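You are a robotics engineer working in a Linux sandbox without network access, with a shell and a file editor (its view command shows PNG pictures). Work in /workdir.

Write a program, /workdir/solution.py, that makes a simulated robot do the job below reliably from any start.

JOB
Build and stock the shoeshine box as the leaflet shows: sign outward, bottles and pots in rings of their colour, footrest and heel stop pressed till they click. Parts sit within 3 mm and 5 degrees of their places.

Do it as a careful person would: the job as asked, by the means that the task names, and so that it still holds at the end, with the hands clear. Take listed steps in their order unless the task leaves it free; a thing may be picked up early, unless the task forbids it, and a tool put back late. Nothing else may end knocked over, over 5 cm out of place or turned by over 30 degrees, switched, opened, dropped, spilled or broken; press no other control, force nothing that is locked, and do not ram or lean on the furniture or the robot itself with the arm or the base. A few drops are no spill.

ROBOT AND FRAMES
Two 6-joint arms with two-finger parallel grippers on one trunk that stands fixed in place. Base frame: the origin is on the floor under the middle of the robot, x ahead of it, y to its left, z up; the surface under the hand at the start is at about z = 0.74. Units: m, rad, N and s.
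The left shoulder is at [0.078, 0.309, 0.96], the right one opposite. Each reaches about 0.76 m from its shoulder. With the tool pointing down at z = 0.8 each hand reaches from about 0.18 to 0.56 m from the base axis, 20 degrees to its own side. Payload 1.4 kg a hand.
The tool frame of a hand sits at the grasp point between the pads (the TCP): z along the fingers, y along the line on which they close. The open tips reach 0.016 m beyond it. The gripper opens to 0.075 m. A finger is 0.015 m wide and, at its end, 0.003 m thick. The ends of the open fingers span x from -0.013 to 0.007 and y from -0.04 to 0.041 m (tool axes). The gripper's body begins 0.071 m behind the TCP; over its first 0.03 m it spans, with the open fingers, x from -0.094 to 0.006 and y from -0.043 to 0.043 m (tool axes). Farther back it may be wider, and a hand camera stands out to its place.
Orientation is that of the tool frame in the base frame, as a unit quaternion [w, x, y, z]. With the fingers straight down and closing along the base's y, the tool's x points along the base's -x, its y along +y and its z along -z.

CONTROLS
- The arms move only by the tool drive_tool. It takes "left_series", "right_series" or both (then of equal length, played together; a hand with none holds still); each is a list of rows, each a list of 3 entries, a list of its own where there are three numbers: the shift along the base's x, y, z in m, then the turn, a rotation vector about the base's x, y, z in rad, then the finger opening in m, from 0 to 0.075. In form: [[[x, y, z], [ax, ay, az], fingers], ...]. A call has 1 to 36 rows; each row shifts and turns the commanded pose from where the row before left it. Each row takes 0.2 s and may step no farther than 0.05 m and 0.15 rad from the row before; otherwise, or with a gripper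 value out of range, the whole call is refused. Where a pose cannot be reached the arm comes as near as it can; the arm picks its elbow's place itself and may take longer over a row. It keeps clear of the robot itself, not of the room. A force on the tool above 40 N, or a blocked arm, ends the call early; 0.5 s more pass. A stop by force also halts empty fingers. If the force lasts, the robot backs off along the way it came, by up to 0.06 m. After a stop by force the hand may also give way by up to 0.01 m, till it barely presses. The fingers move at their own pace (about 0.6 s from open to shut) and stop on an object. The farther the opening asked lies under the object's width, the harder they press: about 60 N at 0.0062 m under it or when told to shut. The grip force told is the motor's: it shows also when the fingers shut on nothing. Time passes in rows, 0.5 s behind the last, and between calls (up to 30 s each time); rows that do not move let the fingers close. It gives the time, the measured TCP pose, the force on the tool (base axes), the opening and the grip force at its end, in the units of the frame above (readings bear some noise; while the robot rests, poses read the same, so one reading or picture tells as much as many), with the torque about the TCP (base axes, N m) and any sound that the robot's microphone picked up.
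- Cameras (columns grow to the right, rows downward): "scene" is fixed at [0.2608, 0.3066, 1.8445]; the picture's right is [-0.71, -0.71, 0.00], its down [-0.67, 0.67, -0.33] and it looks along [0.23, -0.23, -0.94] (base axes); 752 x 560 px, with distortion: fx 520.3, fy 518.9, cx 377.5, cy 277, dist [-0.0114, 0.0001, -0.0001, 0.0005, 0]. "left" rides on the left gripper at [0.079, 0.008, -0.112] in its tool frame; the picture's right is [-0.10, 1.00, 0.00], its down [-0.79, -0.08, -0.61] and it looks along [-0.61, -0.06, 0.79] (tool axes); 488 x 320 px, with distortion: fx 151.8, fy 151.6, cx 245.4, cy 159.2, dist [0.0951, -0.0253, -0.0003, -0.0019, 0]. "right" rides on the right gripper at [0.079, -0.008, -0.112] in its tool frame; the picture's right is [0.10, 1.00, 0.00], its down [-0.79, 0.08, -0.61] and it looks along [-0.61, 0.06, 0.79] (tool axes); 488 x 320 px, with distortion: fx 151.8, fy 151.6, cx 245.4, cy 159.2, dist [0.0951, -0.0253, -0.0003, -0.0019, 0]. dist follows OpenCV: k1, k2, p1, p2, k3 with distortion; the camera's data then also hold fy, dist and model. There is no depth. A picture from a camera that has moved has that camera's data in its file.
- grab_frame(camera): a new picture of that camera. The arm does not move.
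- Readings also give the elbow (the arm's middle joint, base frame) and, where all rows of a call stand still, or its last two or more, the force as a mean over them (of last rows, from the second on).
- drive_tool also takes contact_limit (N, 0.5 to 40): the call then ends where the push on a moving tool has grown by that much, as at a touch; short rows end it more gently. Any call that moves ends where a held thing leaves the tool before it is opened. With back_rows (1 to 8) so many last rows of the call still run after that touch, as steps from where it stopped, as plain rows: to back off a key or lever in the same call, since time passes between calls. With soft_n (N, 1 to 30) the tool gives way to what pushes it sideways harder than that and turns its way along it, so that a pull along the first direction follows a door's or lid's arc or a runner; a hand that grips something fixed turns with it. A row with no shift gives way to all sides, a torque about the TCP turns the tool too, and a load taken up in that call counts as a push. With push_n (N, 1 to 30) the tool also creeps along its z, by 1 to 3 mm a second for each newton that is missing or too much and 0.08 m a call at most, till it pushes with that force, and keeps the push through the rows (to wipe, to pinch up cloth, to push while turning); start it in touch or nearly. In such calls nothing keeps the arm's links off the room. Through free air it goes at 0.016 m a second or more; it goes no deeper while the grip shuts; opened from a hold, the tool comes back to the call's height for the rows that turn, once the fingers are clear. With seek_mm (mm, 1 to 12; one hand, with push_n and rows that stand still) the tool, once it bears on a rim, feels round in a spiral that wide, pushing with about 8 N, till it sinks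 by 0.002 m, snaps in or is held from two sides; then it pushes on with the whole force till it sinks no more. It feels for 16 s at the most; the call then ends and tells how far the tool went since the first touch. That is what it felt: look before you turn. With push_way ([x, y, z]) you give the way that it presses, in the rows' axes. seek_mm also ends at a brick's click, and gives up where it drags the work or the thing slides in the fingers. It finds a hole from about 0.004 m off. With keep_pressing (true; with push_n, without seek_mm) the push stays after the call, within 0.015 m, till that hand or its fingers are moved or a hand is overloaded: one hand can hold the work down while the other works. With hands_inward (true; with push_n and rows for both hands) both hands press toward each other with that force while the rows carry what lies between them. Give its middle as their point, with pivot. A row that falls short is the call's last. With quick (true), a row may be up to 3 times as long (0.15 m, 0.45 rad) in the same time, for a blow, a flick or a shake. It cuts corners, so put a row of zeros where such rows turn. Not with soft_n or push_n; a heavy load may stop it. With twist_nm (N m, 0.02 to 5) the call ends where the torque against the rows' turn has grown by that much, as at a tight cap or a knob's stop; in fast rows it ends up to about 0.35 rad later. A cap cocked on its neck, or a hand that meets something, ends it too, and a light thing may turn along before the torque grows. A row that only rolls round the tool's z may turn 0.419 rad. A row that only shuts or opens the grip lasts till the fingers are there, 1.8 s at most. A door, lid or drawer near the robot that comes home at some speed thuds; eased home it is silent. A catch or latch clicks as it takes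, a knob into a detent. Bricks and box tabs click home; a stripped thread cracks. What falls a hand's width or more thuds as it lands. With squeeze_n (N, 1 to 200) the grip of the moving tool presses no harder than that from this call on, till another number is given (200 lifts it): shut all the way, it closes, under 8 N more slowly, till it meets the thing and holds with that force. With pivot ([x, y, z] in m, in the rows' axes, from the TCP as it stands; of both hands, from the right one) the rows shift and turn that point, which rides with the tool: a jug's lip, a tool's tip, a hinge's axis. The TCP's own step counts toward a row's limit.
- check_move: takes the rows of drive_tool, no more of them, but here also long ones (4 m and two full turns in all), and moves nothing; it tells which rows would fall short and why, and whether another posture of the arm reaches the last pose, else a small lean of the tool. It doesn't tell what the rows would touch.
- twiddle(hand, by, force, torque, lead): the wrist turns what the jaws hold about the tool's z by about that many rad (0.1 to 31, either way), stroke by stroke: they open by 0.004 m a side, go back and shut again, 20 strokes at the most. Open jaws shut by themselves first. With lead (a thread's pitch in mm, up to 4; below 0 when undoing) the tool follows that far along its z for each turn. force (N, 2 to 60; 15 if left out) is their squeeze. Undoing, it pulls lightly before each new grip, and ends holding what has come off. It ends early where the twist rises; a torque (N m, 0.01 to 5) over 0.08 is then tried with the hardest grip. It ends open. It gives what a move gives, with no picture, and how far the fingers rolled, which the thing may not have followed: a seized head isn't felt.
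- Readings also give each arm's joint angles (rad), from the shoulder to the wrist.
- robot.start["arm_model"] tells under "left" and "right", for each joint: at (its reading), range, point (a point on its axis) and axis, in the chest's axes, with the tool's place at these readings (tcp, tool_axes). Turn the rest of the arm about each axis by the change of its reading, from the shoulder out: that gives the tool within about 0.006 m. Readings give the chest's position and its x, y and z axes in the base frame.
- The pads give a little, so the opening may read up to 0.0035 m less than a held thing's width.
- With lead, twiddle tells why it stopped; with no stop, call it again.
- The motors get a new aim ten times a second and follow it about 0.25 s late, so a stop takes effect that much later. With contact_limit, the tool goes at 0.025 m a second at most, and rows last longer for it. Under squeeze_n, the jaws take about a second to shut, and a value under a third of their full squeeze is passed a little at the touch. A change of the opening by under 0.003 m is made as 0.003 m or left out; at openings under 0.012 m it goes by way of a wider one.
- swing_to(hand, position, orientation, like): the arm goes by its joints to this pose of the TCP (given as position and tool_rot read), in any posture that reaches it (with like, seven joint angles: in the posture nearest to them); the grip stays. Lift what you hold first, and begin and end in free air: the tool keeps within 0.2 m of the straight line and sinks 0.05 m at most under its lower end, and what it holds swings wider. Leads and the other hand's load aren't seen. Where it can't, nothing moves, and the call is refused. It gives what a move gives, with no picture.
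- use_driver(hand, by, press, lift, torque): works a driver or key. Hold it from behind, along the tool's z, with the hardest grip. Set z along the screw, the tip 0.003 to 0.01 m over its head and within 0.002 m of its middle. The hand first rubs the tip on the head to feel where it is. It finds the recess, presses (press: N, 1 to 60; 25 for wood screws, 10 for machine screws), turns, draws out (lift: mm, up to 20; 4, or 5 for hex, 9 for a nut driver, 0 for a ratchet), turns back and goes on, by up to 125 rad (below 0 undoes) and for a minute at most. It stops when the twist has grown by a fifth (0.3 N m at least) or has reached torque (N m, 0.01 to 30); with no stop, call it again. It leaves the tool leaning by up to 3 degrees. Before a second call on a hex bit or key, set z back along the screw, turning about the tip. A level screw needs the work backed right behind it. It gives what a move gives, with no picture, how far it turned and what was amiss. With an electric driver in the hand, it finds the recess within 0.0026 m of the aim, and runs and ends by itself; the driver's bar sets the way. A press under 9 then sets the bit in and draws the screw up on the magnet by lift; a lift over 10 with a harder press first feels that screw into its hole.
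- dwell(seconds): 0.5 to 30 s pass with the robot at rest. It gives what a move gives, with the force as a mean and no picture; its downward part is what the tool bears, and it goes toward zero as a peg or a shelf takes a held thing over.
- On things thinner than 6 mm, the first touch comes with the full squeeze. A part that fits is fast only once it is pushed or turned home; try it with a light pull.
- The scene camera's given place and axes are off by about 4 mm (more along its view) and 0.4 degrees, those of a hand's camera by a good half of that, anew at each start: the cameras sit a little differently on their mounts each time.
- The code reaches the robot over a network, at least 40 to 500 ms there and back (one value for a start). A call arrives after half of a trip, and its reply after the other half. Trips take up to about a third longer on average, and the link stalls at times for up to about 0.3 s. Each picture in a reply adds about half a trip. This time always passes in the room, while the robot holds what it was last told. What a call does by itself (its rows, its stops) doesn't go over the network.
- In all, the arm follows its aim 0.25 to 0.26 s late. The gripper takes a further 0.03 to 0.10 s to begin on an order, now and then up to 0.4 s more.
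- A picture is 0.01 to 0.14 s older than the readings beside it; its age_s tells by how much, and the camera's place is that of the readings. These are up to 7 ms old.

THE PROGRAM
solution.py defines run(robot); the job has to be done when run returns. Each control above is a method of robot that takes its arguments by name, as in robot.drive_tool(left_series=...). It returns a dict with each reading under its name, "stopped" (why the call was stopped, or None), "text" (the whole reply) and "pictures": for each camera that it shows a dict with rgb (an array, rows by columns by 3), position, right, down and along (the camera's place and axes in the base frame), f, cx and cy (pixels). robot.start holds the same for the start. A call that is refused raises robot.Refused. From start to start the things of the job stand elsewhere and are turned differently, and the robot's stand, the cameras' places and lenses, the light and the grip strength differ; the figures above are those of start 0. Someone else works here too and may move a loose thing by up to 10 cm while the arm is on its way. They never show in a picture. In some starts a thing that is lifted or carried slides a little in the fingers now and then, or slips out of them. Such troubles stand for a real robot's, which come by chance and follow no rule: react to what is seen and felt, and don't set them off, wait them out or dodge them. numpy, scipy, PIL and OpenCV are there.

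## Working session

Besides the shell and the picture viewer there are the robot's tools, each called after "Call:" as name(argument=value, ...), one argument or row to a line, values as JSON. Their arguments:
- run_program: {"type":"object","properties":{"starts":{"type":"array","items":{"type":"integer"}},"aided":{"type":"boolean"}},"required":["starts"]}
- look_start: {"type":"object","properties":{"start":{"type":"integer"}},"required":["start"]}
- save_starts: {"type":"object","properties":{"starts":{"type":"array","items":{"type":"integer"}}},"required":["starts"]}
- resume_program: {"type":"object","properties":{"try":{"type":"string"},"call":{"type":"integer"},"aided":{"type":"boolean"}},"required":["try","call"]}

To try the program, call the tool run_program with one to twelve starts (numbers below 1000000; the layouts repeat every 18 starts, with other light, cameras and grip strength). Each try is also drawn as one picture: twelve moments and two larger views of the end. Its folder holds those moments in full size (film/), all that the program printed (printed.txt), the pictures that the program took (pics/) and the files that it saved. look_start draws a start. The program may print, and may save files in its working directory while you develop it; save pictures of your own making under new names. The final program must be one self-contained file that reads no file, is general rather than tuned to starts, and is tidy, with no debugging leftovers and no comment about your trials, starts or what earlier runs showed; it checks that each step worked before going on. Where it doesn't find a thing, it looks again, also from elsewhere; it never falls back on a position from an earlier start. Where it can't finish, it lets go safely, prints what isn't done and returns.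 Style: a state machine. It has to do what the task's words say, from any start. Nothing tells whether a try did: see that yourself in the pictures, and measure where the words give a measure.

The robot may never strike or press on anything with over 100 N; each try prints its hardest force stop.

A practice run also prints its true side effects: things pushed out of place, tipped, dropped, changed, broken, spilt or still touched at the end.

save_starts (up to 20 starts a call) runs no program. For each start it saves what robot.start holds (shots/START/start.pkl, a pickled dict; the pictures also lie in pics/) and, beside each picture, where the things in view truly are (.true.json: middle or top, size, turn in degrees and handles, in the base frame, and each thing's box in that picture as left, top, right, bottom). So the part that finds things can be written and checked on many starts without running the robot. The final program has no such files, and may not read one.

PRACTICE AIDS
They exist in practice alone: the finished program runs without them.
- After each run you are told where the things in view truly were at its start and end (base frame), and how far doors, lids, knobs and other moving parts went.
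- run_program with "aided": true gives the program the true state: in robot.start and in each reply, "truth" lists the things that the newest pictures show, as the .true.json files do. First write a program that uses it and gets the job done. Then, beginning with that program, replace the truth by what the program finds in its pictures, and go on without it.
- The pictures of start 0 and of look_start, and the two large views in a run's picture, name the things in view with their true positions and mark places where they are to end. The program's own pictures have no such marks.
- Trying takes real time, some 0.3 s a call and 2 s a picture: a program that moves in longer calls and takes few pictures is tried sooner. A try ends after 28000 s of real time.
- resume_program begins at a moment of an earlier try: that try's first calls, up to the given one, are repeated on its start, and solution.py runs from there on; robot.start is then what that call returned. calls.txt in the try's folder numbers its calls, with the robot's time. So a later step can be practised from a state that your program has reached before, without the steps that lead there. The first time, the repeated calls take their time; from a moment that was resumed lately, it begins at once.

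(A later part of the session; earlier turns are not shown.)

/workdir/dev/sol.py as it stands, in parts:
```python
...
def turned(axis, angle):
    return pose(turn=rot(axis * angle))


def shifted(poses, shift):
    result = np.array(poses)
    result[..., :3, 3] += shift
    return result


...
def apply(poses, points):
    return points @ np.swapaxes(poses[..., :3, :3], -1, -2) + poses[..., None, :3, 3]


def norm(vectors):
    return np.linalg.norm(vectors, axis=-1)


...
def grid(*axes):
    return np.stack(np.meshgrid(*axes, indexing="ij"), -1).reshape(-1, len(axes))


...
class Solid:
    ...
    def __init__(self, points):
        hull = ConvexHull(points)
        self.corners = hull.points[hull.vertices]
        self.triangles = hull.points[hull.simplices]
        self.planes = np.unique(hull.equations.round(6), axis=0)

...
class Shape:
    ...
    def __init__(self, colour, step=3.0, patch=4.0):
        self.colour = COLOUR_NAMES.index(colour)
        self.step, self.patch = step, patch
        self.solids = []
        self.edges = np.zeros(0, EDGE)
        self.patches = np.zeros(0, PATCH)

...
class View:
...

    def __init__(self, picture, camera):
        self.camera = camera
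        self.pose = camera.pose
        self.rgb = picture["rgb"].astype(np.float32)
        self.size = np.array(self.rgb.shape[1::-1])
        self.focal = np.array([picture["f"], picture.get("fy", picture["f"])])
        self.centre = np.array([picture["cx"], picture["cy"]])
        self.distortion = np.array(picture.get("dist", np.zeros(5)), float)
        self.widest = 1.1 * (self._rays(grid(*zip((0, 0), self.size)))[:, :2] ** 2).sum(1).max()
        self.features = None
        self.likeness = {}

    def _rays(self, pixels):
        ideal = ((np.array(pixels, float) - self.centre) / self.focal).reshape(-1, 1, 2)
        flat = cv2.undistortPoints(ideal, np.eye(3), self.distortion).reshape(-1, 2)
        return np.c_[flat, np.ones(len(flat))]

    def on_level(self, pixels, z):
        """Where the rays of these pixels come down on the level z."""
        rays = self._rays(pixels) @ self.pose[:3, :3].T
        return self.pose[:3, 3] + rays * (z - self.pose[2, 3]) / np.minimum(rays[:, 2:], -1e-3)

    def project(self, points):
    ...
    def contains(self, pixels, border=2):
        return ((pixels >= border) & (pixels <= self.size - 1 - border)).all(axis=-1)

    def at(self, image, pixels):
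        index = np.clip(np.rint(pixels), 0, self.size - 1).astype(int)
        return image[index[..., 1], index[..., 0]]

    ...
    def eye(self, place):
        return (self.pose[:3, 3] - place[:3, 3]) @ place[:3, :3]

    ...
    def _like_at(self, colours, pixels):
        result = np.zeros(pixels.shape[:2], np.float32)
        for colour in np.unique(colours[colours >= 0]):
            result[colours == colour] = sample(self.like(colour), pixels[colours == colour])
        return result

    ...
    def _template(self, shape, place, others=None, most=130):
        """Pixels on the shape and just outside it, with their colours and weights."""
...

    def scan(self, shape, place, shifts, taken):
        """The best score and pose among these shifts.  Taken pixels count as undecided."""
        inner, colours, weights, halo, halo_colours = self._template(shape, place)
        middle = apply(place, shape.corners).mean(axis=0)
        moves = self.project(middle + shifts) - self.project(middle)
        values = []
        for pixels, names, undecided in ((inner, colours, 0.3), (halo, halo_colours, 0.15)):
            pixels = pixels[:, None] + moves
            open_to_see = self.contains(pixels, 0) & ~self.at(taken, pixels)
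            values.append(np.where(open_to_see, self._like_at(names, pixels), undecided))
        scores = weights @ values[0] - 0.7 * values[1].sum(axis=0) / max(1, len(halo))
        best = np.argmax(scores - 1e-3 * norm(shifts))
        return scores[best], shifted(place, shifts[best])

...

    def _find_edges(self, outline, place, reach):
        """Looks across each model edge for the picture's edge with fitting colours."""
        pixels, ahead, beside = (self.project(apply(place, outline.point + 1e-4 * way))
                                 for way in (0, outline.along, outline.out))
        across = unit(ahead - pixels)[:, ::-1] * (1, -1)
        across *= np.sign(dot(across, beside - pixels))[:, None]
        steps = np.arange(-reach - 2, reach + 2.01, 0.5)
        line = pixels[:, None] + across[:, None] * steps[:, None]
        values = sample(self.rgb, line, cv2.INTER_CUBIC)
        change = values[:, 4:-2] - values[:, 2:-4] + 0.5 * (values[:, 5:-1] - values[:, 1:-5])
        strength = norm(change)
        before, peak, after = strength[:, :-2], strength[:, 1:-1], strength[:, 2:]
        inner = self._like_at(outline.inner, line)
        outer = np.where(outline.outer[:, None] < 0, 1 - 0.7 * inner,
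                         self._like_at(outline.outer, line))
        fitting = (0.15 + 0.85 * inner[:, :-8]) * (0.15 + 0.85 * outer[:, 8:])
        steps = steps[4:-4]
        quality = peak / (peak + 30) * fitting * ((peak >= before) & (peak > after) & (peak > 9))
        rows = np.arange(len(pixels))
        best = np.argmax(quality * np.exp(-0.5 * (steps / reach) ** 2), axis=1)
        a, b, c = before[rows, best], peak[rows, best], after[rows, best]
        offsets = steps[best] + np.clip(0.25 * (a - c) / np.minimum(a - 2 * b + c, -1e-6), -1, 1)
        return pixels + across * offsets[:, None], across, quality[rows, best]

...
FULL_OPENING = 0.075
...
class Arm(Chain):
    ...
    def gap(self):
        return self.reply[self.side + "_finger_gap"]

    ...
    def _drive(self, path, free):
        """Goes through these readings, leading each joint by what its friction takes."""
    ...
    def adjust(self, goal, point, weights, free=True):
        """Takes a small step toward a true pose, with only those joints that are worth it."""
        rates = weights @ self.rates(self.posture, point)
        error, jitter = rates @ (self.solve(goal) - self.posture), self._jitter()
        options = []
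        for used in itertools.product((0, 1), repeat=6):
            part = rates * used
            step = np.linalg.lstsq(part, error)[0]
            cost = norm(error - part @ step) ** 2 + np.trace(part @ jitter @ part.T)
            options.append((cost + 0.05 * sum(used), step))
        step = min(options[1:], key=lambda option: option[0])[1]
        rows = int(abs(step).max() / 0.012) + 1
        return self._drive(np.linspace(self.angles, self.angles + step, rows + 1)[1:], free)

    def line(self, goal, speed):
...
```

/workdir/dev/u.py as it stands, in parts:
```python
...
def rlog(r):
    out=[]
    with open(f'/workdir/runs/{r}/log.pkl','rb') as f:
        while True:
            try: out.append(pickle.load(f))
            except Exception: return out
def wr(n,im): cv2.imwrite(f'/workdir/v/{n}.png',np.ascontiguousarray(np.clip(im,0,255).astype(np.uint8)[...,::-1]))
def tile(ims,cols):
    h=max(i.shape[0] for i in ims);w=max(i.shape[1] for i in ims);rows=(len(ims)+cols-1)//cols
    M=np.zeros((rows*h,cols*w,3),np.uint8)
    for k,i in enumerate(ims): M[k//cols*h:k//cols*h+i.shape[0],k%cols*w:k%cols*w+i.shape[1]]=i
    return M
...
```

```bash
cd /workdir; python3 - <<'EOF'
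p='src/50_arm.py'; s=open(p).read()
s=s.replace('return self.reply[self.side + "_finger_gap"]','return float(np.clip(self.reply[self.side + "_finger_gap"], 0, FULL_OPENING))')
s=s.replace('''            cost = norm(error - part @ step) ** 2 + np.trace(part @ jitter @ part.T)
            options.append((cost + 0.05 * sum(used), step))
        step = min(options[1:], key=lambda option: option[0])[1]
        rows = int(abs(step).max() / 0.012) + 1
        return self._drive(np.linspace(self.angles, self.angles + step, rows + 1)[1:], free)
''','''            cost = norm(error - part @ step) ** 2 + 0.5 * np.trace(part @ jitter @ part.T)
            options.append((cost + 0.15 * sum(used), step))
        step = min(options, key=lambda option: option[0])[1]
        path = np.linspace(self.angles, self.angles + step, int(abs(step).max() / 0.012) + 2)
        return step.any() and self._drive(path[1:], free)
''')
open(p,'w').write(s)

p='src/30_vision.py'; s=open(p).read()
s=s.replace('''    def __init__(self, picture, camera):
        self.camera = camera
        self.pose = camera.pose
''','''    def __init__(self, picture, viewpoint):
        self.viewpoint = viewpoint
''')
s=s.replace('''        self.likeness = {}

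    def _rays(''','''        self.likeness = {}
        self.riders = []

    @property
    def pose(self):
        return self.viewpoint.local

    @property
    def robot_bodies(self):
        return [(solids, self.pose @ local) for solids, local in self.riders]

    def _rays(''')
a=s.index("    def scan(");b=s.index("    def _find_edges(")
s=s[:a]+'''    def scan(self, shape, place, shifts, taken):
        """How well the shape fits after each shift.  Taken pixels count as undecided."""
        inner, colours, weights, halo, halo_colours = self._template(shape, place)
        middle = apply(place, shape.corners).mean(axis=0)
        moves = self.project(middle + shifts) - self.project(middle)
        values = []
        for pixels, names, undecided in ((inner, colours, 0.35), (halo, halo_colours, 0.15)):
            pixels = pixels[:, None] + moves
            open_to_see = self.contains(pixels, 0) & ~self.at(taken, pixels)
            values.append(np.where(open_to_see, self._like_at(names, pixels), undecided))
        return weights @ values[0] - 0.7 * values[1].sum(axis=0) / max(1, len(halo))

'''+s[b:]
s+='''

def best_place(sights, shape, starts, shifts):
    """The best score and pose among the shifted starts, over (view, taken pixels) pairs."""
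    scores = np.mean([[view.scan(shape, start, shifts, taken) for start in starts]
                      for view, taken in sights], axis=0) - 0.01 * norm(shifts)
    start, shift = np.unravel_index(np.argmax(scores), scores.shape)
    return scores[start, shift], shifted(starts[start], shifts[shift])


def climb(sights, shape, place, step, angle, axes=np.eye(3)):
    """Improves a pose by shifts along the first two axes and turns about the third."""
    score = 0.0
    for scale in (1.0, 0.5, 0.25):
        middle = apply(place, shape.corners).mean(axis=0)
        starts = [pose(middle) @ turned(axes[2], turn * scale) @ pose(-middle) @ place
                  for turn in dict.fromkeys([0, -angle, angle])]
        shifts = grid(*[np.arange(-3, 4) * step * scale] * 2) @ axes[:2]
        score, place = best_place(sights, shape, starts, shifts)
    return score, place
'''
open(p,'w').write(s)
EOF
cat > dev/t7.py <<'EOF'
from u import *
from sol import *
ims=[]
for r in ('014_start19','014_start21','014_start22','014_start26','014_start27','014_start29','014_start31','014_start34'):
    P=[(kw['camera'],rep['pictures'][kw['camera']]) for n,kw,rep in rlog(r) if n=='grab_frame']
    ims+=[cv2.resize(P[10][1]['rgb'],(366,240),interpolation=cv2.INTER_AREA),cv2.resize(P[3 if len(ims)%8<4 else 8][1]['rgb'][::-1,::-1],(366,240),interpolation=cv2.INTER_AREA)]
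wr('a',tile(ims,4))
EOF
cat src/*.py > dev/sol.py; cd dev; python3 t7.py
```

```text
(no output)
```

View /workdir/v/a.png

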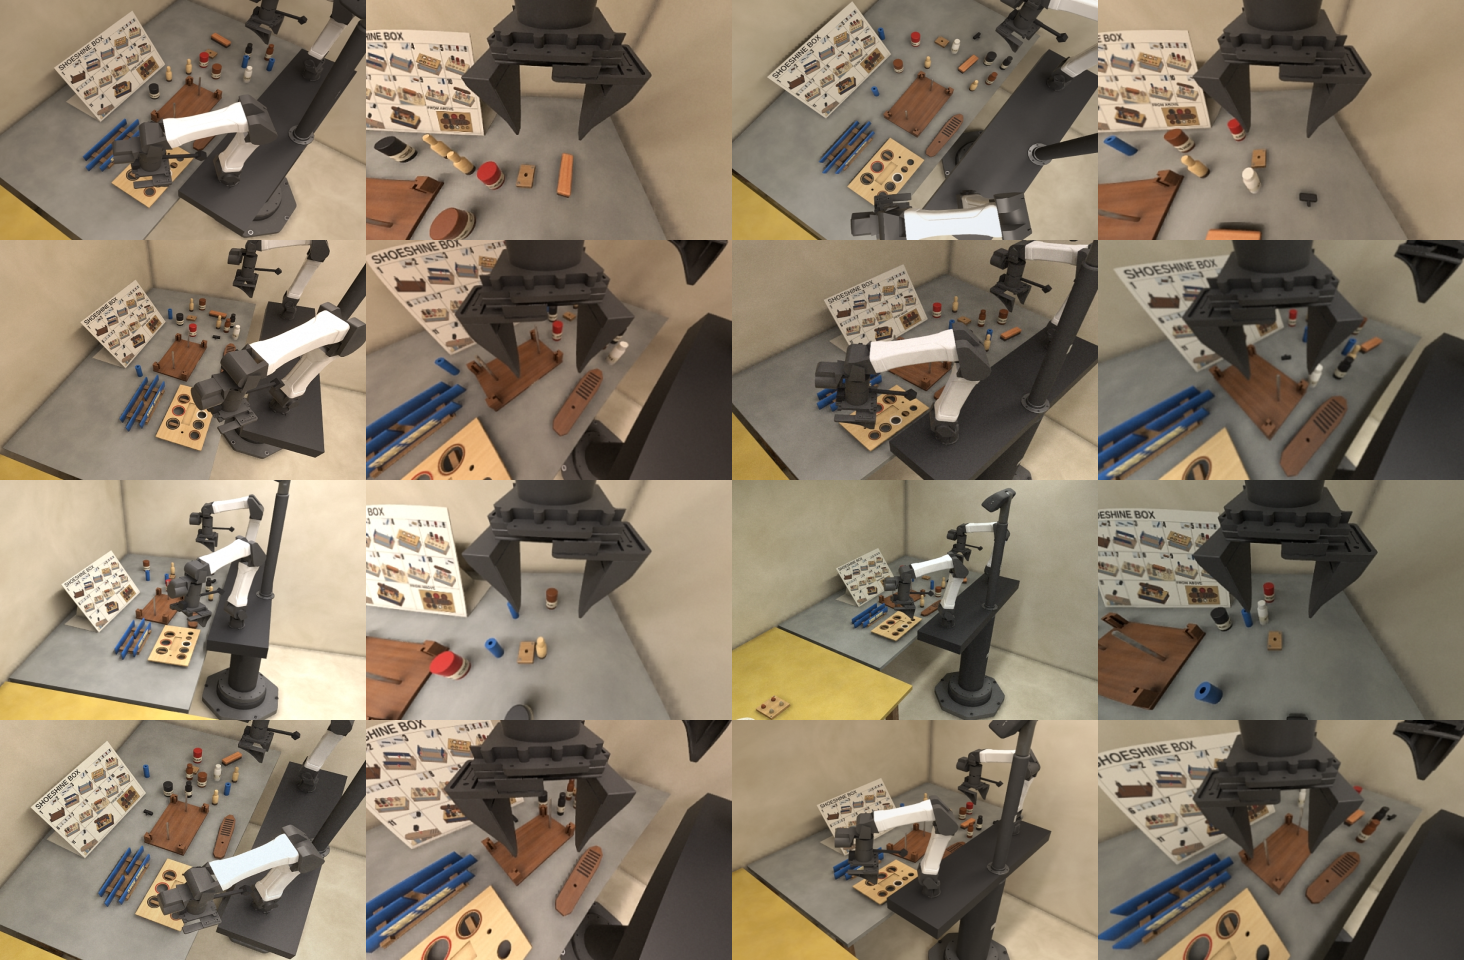

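```bash
cd /workdir; ls -la . src dev runs | head -120; cat build.sh; wc -l src/*
```

```text
.:
total 100
drwxr-xr-x  9 agent agent  4096 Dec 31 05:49 .
drwxr-xr-x 22 root  root   4096 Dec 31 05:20 ..
-rwxr-xr-x  1 agent agent   209 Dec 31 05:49 build.sh
drwxr-xr-x  2 agent agent  4096 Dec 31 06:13 dev
-rw-r--r--  1 agent agent   855 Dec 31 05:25 lt.py
-rw-r--r--  1 agent agent   654 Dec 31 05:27 mont.py
drwxr-xr-x  2 agent agent  4096 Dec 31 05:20 pics
drwxr-xr-x 29 agent agent  4096 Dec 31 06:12 runs
drwxr-xr-x 20 agent agent  4096 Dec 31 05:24 shots
-rw-r--r--  1 agent agent 48882 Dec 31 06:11 solution.py
drwxr-xr-x  2 agent agent  4096 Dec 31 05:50 src
drwxr-xr-x  3 agent agent  4096 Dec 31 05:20 start0
drwxr-xr-x  2 agent agent  4096 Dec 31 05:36 v

dev:
total 20620
drwxr-xr-x 2 agent agent     4096 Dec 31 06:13 .
drwxr-xr-x 9 agent agent     4096 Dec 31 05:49 ..
-rw-r--r-- 1 agent agent      790 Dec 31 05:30 a1.py
-rw-r--r-- 1 agent agent     1623 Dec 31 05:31 a2.py
-rw-r--r-- 1 agent agent      530 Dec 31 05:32 a3.py
-rw-r--r-- 1 agent agent     1901 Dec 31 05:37 a4.py
-rw-r--r-- 1 agent agent     2619 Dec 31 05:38 a5.py
-rw-r--r-- 1 agent agent     1636 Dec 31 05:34 c0.py
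-rw-r--r-- 1 agent agent 20455436 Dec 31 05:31 cal.pkl
-rw-r--r-- 1 agent agent     1081 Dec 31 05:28 e2.py
-rw-r--r-- 1 agent agent      655 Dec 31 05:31 e3.py
-rw-r--r-- 1 agent agent     1462 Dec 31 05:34 e4.py
-rw-r--r-- 1 agent agent     2197 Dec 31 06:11 e5.py
-rw-r--r-- 1 agent agent      932 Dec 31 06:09 e6.py
-rw-r--r-- 1 agent agent     3392 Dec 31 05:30 f0.py
-rw-r--r-- 1 agent agent   504694 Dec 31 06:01 ik.pkl
-rw-r--r-- 1 agent agent     2689 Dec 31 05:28 k0.py
-rw-r--r-- 1 agent agent      813 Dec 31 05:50 rec.py
-rw-r--r-- 1 agent agent    46395 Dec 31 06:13 sol.py
-rw-r--r-- 1 agent agent      999 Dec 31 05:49 t1.py
-rw-r--r-- 1 agent agent      760 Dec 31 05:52 t2.py
-rw-r--r-- 1 agent agent      488 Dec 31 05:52 t3.py
-rw-r--r-- 1 agent agent      881 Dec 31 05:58 t4.py
-rw-r--r-- 1 agent agent      587 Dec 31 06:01 t5.py
-rw-r--r-- 1 agent agent     1908 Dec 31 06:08 t6.py
-rw-r--r-- 1 agent agent      459 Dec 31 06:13 t7.py
-rw-r--r-- 1 agent agent     1356 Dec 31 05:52 u.py

runs:
total 116
drwxr-xr-x 29 agent agent 4096 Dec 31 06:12 .
drwxr-xr-x  9 agent agent 4096 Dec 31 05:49 ..
drwxr-xr-x  4 agent agent 4096 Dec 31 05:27 002_start0
drwxr-xr-x  4 agent agent 4096 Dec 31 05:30 003_start0
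drwxr-xr-x  4 agent agent 4096 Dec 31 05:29 003_start13
drwxr-xr-x  4 agent agent 4096 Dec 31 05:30 003_start14
drwxr-xr-x  4 agent agent 4096 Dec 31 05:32 004_start0
drwxr-xr-x  4 agent agent 4096 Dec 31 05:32 004_start21
drwxr-xr-x  4 agent agent 4096 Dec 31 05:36 005_start0
drwxr-xr-x  4 agent agent 4096 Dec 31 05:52 006_start0
drwxr-xr-x  4 agent agent 4096 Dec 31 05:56 007_start18
drwxr-xr-x  4 agent agent 4096 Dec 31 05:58 008_start18
drwxr-xr-x  4 agent agent 4096 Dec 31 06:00 009_start18
drwxr-xr-x  4 agent agent 4096 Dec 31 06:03 010_start18
drwxr-xr-x  4 agent agent 4096 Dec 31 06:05 011_start18
drwxr-xr-x  4 agent agent 4096 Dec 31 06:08 012_start18
drwxr-xr-x  4 agent agent 4096 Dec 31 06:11 013_start18
drwxr-xr-x  4 agent agent 4096 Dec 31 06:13 014_start19
drwxr-xr-x  4 agent agent 4096 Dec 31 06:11 014_start20
drwxr-xr-x  4 agent agent 4096 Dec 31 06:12 014_start21
drwxr-xr-x  4 agent agent 4096 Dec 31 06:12 014_start22
drwxr-xr-x  4 agent agent 4096 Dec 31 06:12 014_start23
drwxr-xr-x  4 agent agent 4096 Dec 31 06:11 014_start25
drwxr-xr-x  4 agent agent 4096 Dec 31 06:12 014_start26
drwxr-xr-x  4 agent agent 4096 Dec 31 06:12 014_start27
drwxr-xr-x  4 agent agent 4096 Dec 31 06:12 014_start29
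drwxr-xr-x  4 agent agent 4096 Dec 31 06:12 014_start31
drwxr-xr-x  4 agent agent 4096 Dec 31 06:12 014_start33
drwxr-xr-x  4 agent agent 4096 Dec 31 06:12 014_start34

src:
total 60
drwxr-xr-x 2 agent agent  4096 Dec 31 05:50 .
drwxr-xr-x 9 agent agent  4096 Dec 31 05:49 ..
-rw-r--r-- 1 agent agent  3829 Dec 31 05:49 10_geometry.py
-rw-r--r-- 1 agent agent 10884 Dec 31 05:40 20_shapes.py
-rw-r--r-- 1 agent agent 14229 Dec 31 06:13 30_vision.py
-rw-r--r-- 1 agent agent  3615 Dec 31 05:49 40_belief.py
-rw-r--r-- 1 agent agent 13838 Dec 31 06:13 50_arm.py
#!/bin/bash
# usage: build.sh [dev tail file]   (no argument: the final program)
cd /workdir
cat src/*.py > dev/sol.py
if [ -n "$1" ]; then cat src/*.py "$@" > solution.py; else cat src/*.py > solution.py; fi
  127 src/10_geometry.py
  233 src/20_shapes.py
  275 src/30_vision.py
  101 src/40_belief.py
  276 src/50_arm.py
 1012 total
```

```bash
cd /workdir; cat src/10_geometry.py src/20_shapes.py
```

```text
"""Builds and stocks the shoeshine box.

Models of the parts are fitted to the pictures.  A Kalman filter holds the places of the
parts together with the errors of the arms and cameras, a planner picks grasps that reach
and keep clear, and a state machine takes the parts through the leaflet's steps.
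"""
import itertools

import cv2
import numpy as np
from scipy.linalg import block_diag
from scipy.spatial import ConvexHull
from scipy.spatial.transform import Rotation

MM = 0.001
DEG = np.pi / 180
TABLE_Z = 0.74
EX, EY, EZ = np.eye(3)


# ---------------------------------------------------------------------------- geometry

def rot(vector):
    return Rotation.from_rotvec(vector).as_matrix()


def rotvec(matrix):
    return Rotation.from_matrix(matrix).as_rotvec()


def pose(place=(0, 0, 0), turn=np.eye(3)):
    result = np.eye(4)
    result[:3, :3], result[:3, 3] = turn, place
    return result


def turned(axis, angle):
    return pose(turn=rot(axis * angle))


def shifted(poses, shift):
    result = np.array(poses)
    result[..., :3, 3] += shift
    return result


def nudged(start, twist):
    """The pose shifted by twist[:3] and turned about its own origin by twist[3:]."""
    return pose(start[:3, 3] + twist[:3], rot(twist[3:]) @ start[:3, :3])


def twist_between(start, end):
    return np.r_[end[:3, 3] - start[:3, 3], rotvec(end[:3, :3] @ start[:3, :3].T)]


def inverse(transform):
    return np.linalg.inv(transform)


def apply(poses, points):
    return points @ np.swapaxes(poses[..., :3, :3], -1, -2) + poses[..., None, :3, 3]


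def norm(vectors):
    return np.linalg.norm(vectors, axis=-1)


def unit(vectors):
    return vectors / (norm(vectors)[..., None] + 1e-12)


def dot(a, b):
    return np.sum(a * b, axis=-1)


def camera_pose(picture):
    left, _, right = np.linalg.svd(np.c_[picture["right"], picture["down"], picture["along"]])
    return pose(picture["position"], left @ right)


def grid(*axes):
    return np.stack(np.meshgrid(*axes, indexing="ij"), -1).reshape(-1, len(axes))


def middles(length, step):
    count = max(1, int(round(length / step)))
    return (np.arange(count) + 0.5) / count


def compass(count, phase=0.0):
    angles = (np.arange(count) + phase) * 2 * np.pi / count
    return np.c_[np.cos(angles), np.sin(angles), np.zeros(count)]


def rectangle(half_x, half_y, x=0, y=0):
    return [(x - half_x, y - half_y), (x + half_x, y - half_y),
            (x + half_x, y + half_y), (x - half_x, y + half_y)]


class Solid:
    """A convex body."""

    def __init__(self, points):
        hull = ConvexHull(points)
        self.corners = hull.points[hull.vertices]
        self.triangles = hull.points[hull.simplices]
        self.planes = np.unique(hull.equations.round(6), axis=0)

    def hides(self, eye, points, margin):
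        """Tells for each point whether the line from the eye to it passes through the body."""
        outside = self.planes[:, :3] @ eye + self.planes[:, 3] - margin
        slope = (points - eye) @ self.planes[:, :3].T
        crossing = -outside / np.where(slope == 0, 1e-12, slope)
        enter = np.where(slope < 0, crossing, 0).max(axis=1)
        leave = np.where(slope >= 0, crossing, 1).min(axis=1)
        return np.maximum(enter, 0) < np.minimum(leave, 1)

    def skin(self, step):
        """Points that cover the surface."""
        points = [self.corners]
        for a, b, c in self.triangles:
            count = int(max(norm(b - a), norm(c - a), norm(c - b)) / step * 2) + 2
            share = grid(*[np.linspace(0, 1, count)] * 2)
            points.append(a + share[share.sum(axis=1) <= 1.001] @ np.array([b - a, c - a]))
        points = np.vstack(points)
        _, first = np.unique(np.round(points / step), axis=0, return_index=True)
        return points[np.union1d(first, np.arange(len(self.corners)))]


# ------------------------------------------------------------------------------ shapes

# Colours as logarithms relative to the table top: brightness, red/green, blue/green,
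# then their spread in brightness, saturation and hue.
COLOURS = {
    "table": (0.00, 0.00, 0.00, 0.22, 0.05, 0.05),
    "blue": (-0.50, -0.70, 0.50, 0.35, 0.25, 0.10),
    "walnut": (-0.50, 0.42, -0.28, 0.35, 0.12, 0.06),
    "birch": (0.35, 0.17, -0.33, 0.25, 0.09, 0.05),
    "oak": (-0.15, 0.28, -0.38, 0.30, 0.10, 0.06),
    "orange": (-0.10, 0.48, -0.42, 0.30, 0.14, 0.07),
    "brown": (-0.65, 0.52, -0.42, 0.35, 0.16, 0.08),
    "red": (-0.70, 1.15, 0.00, 0.35, 0.30, 0.12),
    "black": (-1.05, 0.00, 0.00, 0.30, 0.08, 0.08),
    "bristle": (-1.05, 0.15, -0.10, 0.35, 0.10, 0.08),
    "white": (0.40, 0.03, -0.04, 0.30, 0.06, 0.04),
    "label": (0.15, 0.07, -0.20, 0.35, 0.08, 0.05),
    "paper": (0.35, 0.03, -0.08, 0.20, 0.06, 0.04),
    "steel": (-0.20, 0.08, -0.08, 0.35, 0.10, 0.06),
}
COLOUR_NAMES = list(COLOURS)

EDGE = np.dtype([("point", float, 3), ("along", float, 3), ("normals", float, (2, 3)),
                 ("inward", float, 3), ("colours", int, 2), ("rounding", float),
                 ("sharp", bool)])
PATCH = np.dtype([("point", float, 3), ("normal", float, 3), ("colour", int), ("area", float)])


class Shape:
    """Convex solids with sampled edges and coloured patches.  Measures are given in mm."""

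    def __init__(self, colour, step=3.0, patch=4.0):
        self.colour = COLOUR_NAMES.index(colour)
        self.step, self.patch = step, patch
        self.solids = []
        self.edges = np.zeros(0, EDGE)
        self.patches = np.zeros(0, PATCH)

    @property
    def corners(self):
        return np.vstack([solid.corners for solid in self.solids])

    def _index(self, colour):
        return self.colour if colour is None else COLOUR_NAMES.index(colour)

    def _add_edges(self, points, along, normals, inward, colours, rounding=0.0, sharp=True):
        """Edges between two faces; inward points into the first.  Colour -1 is any other."""
        new = np.zeros(len(points), EDGE)
        new["point"], new["along"], new["inward"] = points * MM, along, inward
        new["normals"][:, 0], new["normals"][:, 1] = normals
        new["colours"], new["rounding"], new["sharp"] = colours, rounding * MM, sharp
        self.edges = np.r_[self.edges, new]

    def _add_line(self, start, end, *details):
        points = start + np.outer(middles(norm(end - start), self.step), end - start)
        self._add_edges(points, unit(end - start), *details)

    def _add_patches(self, points, normal, colour, area):
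        new = np.zeros(len(points), PATCH)
        new["point"], new["normal"], new["colour"] = points * MM, normal, colour
        new["area"] = area / max(1, len(points))
        self.patches = np.r_[self.patches, new]

    def solid(self, points):
        self.solids.append(Solid(np.array(points, float) * MM))
        return self

    def prism(self, outline, low, high, colour=None, rounding=0.0, lids=(True, True)):
        """An upright prism over a convex outline that runs counterclockwise."""
        colour = self._index(colour)
        flat = np.c_[outline, np.zeros(len(outline))]
        sides = np.roll(flat, -1, axis=0) - flat
        normals = unit(np.cross(sides, EZ))
        ends = list(itertools.compress(((low, -EZ), (high, EZ)), lids))
        for i, (corner, side, normal) in enumerate(zip(flat, sides, normals)):
            for z, up in ends:
                self._add_line(corner + z * EZ, corner + side + z * EZ,
                               (up, normal), -normal, colour, rounding)
            self._add_line(corner + low * EZ, corner + high * EZ, (normal, normals[i - 1]),
                           unit(side), colour, rounding, False)
            share = grid(middles(norm(side), self.patch), middles(high - low, self.patch))
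            self._add_patches(corner + low * EZ + share @ [side, (high - low) * EZ],
                              normal, colour, norm(side) * (high - low))
        size = np.ptp(flat, axis=0)
        cells = flat.min(axis=0) + grid(*[middles(s, self.patch) for s in size]) * size
        inside = (dot(cells[:, None] - flat, normals) < 0).all(axis=1)
        for z, up in ends:
            self._add_patches(cells[inside] + z * EZ, up, colour,
                              size[0] * size[1] * inside.mean())
        return self.solid(np.r_[flat + low * EZ, flat + high * EZ])

    def lathe(self, profile, x=0.0, lids=(True, True)):
        """A convex turned body; the profile lists (radius, height, colour from there up)."""
        centre = np.array([x, 0.0, 0.0])
        self.solid(np.vstack([centre + compass(16) * r + z * EZ for r, z, _ in profile]))
        rings = ([(0, *profile[0][1:])] * lids[0] + list(profile)
                 + [(0, *profile[-1][1:])] * lids[1])
        below = None
        for (r0, z0, colour), (r1, z1, _) in zip(rings, rings[1:]):
            colour, length = self._index(colour), np.hypot(r1 - r0, z1 - z0)
            flare, rise = (r1 - r0) / length, (z1 - z0) / length
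            out = compass(48)
            facets = [compass(48, phase) * rise - flare * EZ for phase in (0.5, -0.5)]
            for s in middles(length, self.step) if z1 - z0 > 2 else ():
                self._add_edges(centre + out * (r0 + s * (r1 - r0)) + (z0 + s * (z1 - z0)) * EZ,
                                out * flare + rise * EZ, facets, np.cross(EZ, out), colour,
                                sharp=False)
            shares = middles(length, self.patch)
            for s in shares:
                radius = r0 + s * (r1 - r0)
                out = compass(max(4, int(2 * np.pi * radius / self.patch)), s)
                self._add_patches(centre + out * radius + (z0 + s * (z1 - z0)) * EZ,
                                  out * rise - flare * EZ, colour,
                                  2 * np.pi * radius * length / len(shares))
            if below is not None:
                out = compass(max(12, int(3 * np.pi * r0 / self.step)))
                normals = (out * rise - flare * EZ, out * below[1] - below[0] * EZ)
                self._add_edges(centre + out * r0 + z0 * EZ, np.cross(EZ, out), normals,
                                out * flare + rise * EZ, (colour, below[2]),
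                                sharp=colour != below[2] or dot(*normals)[0] < 0.5)
            below = (flare, rise, colour)
        return self

    def _paint(self, covered, z, colour):
        covered = covered & (abs(self.patches["point"][:, 2] - z * MM) < 1e-6)
        if colour is None:
            self.patches = self.patches[~covered]
            return self.colour, -1
        self.patches["colour"][covered] = self._index(colour)
        return self.colour, self._index(colour)

    def disc(self, x, y, z, radius, up=1):
        """A hole or a ring on a level face."""
        centre = np.array([x, y, z], float)
        colours = self._paint(norm(self.patches["point"] / MM - centre) < radius + 1, z, None)
        out = compass(max(12, int(2 * np.pi * radius / self.step)))
        self._add_edges(centre + out * radius, np.cross(EZ, out), (up * EZ, up * EZ), out,
                        colours)
        return self

    def stripe(self, half_x, half_y, x, z, colour):
        """A rectangle of another colour on a level face."""
        offsets = abs(self.patches["point"][:, :2] / MM - (x, 0))
        colours = self._paint((offsets < (half_x, half_y)).all(axis=1), z, colour)
        corners = np.c_[rectangle(half_x, half_y, x), np.full(4, z)]
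        for start, end in zip(corners, np.roll(corners, -1, axis=0)):
            self._add_line(start, end, (EZ, EZ), unit(np.cross(end - start, EZ)), colours)
        return self


BASE_TOP, POST_TOP, DECK_TOP, ROD_TOP, ROD_X = 10, 52, 60, 142, 85
POT_WELLS = {"black": (-62, 44), "red": (0, 44), "brown": (62, 44)}
BOTTLE_WELLS = {"brown": (-82, -46), "black": (-36, -46), "white": (10, -46)}
DAUBER_WELLS = [(54, -46), (92, -46)]
RECESS_DEPTH, HEEL_HOLE_X, PIN_LENGTH = 4, -42, 12


def frame_shape():
    shape = Shape("walnut", 4, 10).prism(rectangle(132, 84), 0, BASE_TOP, rounding=1)
    for x, y in itertools.product((-118, 118), (-70, 70)):
        shape.prism(rectangle(12, 12, x, y), BASE_TOP, POST_TOP, lids=(False, True))
    for x in (-ROD_X, ROD_X):
        shape.lathe([(4, BASE_TOP, "steel"), (4, ROD_TOP - 1.5, "steel"),
                     (2.5, ROD_TOP, "steel")], x, lids=(False, True))
    return shape


def panel_shape(length):
    return Shape("blue", 3, 7).prism(rectangle(length / 2, 3), 0, 42, rounding=1)


def deck_shape():
    shape = Shape("birch", 4, 9).prism(rectangle(132, 84), 0, 8)
    for wells, radius in ((POT_WELLS.values(), 25.8), (BOTTLE_WELLS.values(), 20.8),
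                          (DAUBER_WELLS, 13.3), ([(-ROD_X, 0), (ROD_X, 0)], 4.6)):
        for x, y in wells:
            shape.disc(x, y, 8, radius)
    return shape


def pot_shape(colour):
    return Shape(colour, 3, 5).lathe([(18.5, 0, None), (20, 1.5, None), (20, 10, "label"),
                                      (20, 38, None), (20, 73, None), (19, 74, None)])


def bottle_shape(colour):
    shape = Shape(colour, 3, 5)
    shape.lathe([(13.5, 0, None), (15, 1.5, None), (15, 16, "label"), (15, 44, None),
                 (15, 70, None), (11, 76, None)], lids=(True, False))
    return shape.lathe([(11, 76, None), (11, 94, None), (10, 95, None)], lids=(False, True))


def dauber_shape():
    shape = Shape("birch", 3, 4)
    shape.lathe([(11, 0, "bristle"), (12.5, 1.5, "bristle"), (12.5, 14, None),
                 (12.5, 58, None), (7, 67, None)], lids=(True, False))
    return shape.lathe([(7, 67, None), (8.5, 90, None), (6, 96, None)], lids=(False, True))


def pillar_shape():
    shape = Shape("blue", 3, 4).lathe([(12, 0, None), (12, 70, None)])
    return shape.disc(0, 0, 70, 4.6).disc(0, 0, 0, 4.6, up=-1)


def brush_shape():
    shape = Shape("orange", 3, 5).prism(rectangle(50, 15.5), 14, 30, rounding=3)
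    return shape.prism(rectangle(48, 14), 0, 14, "bristle", lids=(True, False))


def footrest_shape():
    side = [(-115, 12), (-100, 22), (47, 27), (92, 22), (115, 7)]
    outline = [(x, -y) for x, y in side] + side[::-1]
    shape = Shape("walnut", 4, 5).prism(outline, 0, 18).disc(HEEL_HOLE_X, 0, 18, 4.3)
    for x in range(0, 85, 12):
        shape.stripe(3, 18, x, 18, "black")
    return shape


def heel_stop_shape():
    shape = Shape("black", 1.5, 3)
    shape.prism(rectangle(6, 20), PIN_LENGTH, PIN_LENGTH + 12, rounding=2)
    return shape.lathe([(2.5, 0, None), (4, 1.5, None), (4, PIN_LENGTH, None)],
                       lids=(True, False))


def block_shape():
    return Shape("oak", 3, 4).prism(rectangle(25, 19), 0, 14).disc(0, 0, 14, 4.6)


def leaflet_shape():
    return Shape("paper", 10, 16).prism(rectangle(210, 150, 0, 150), -1, 0)
```

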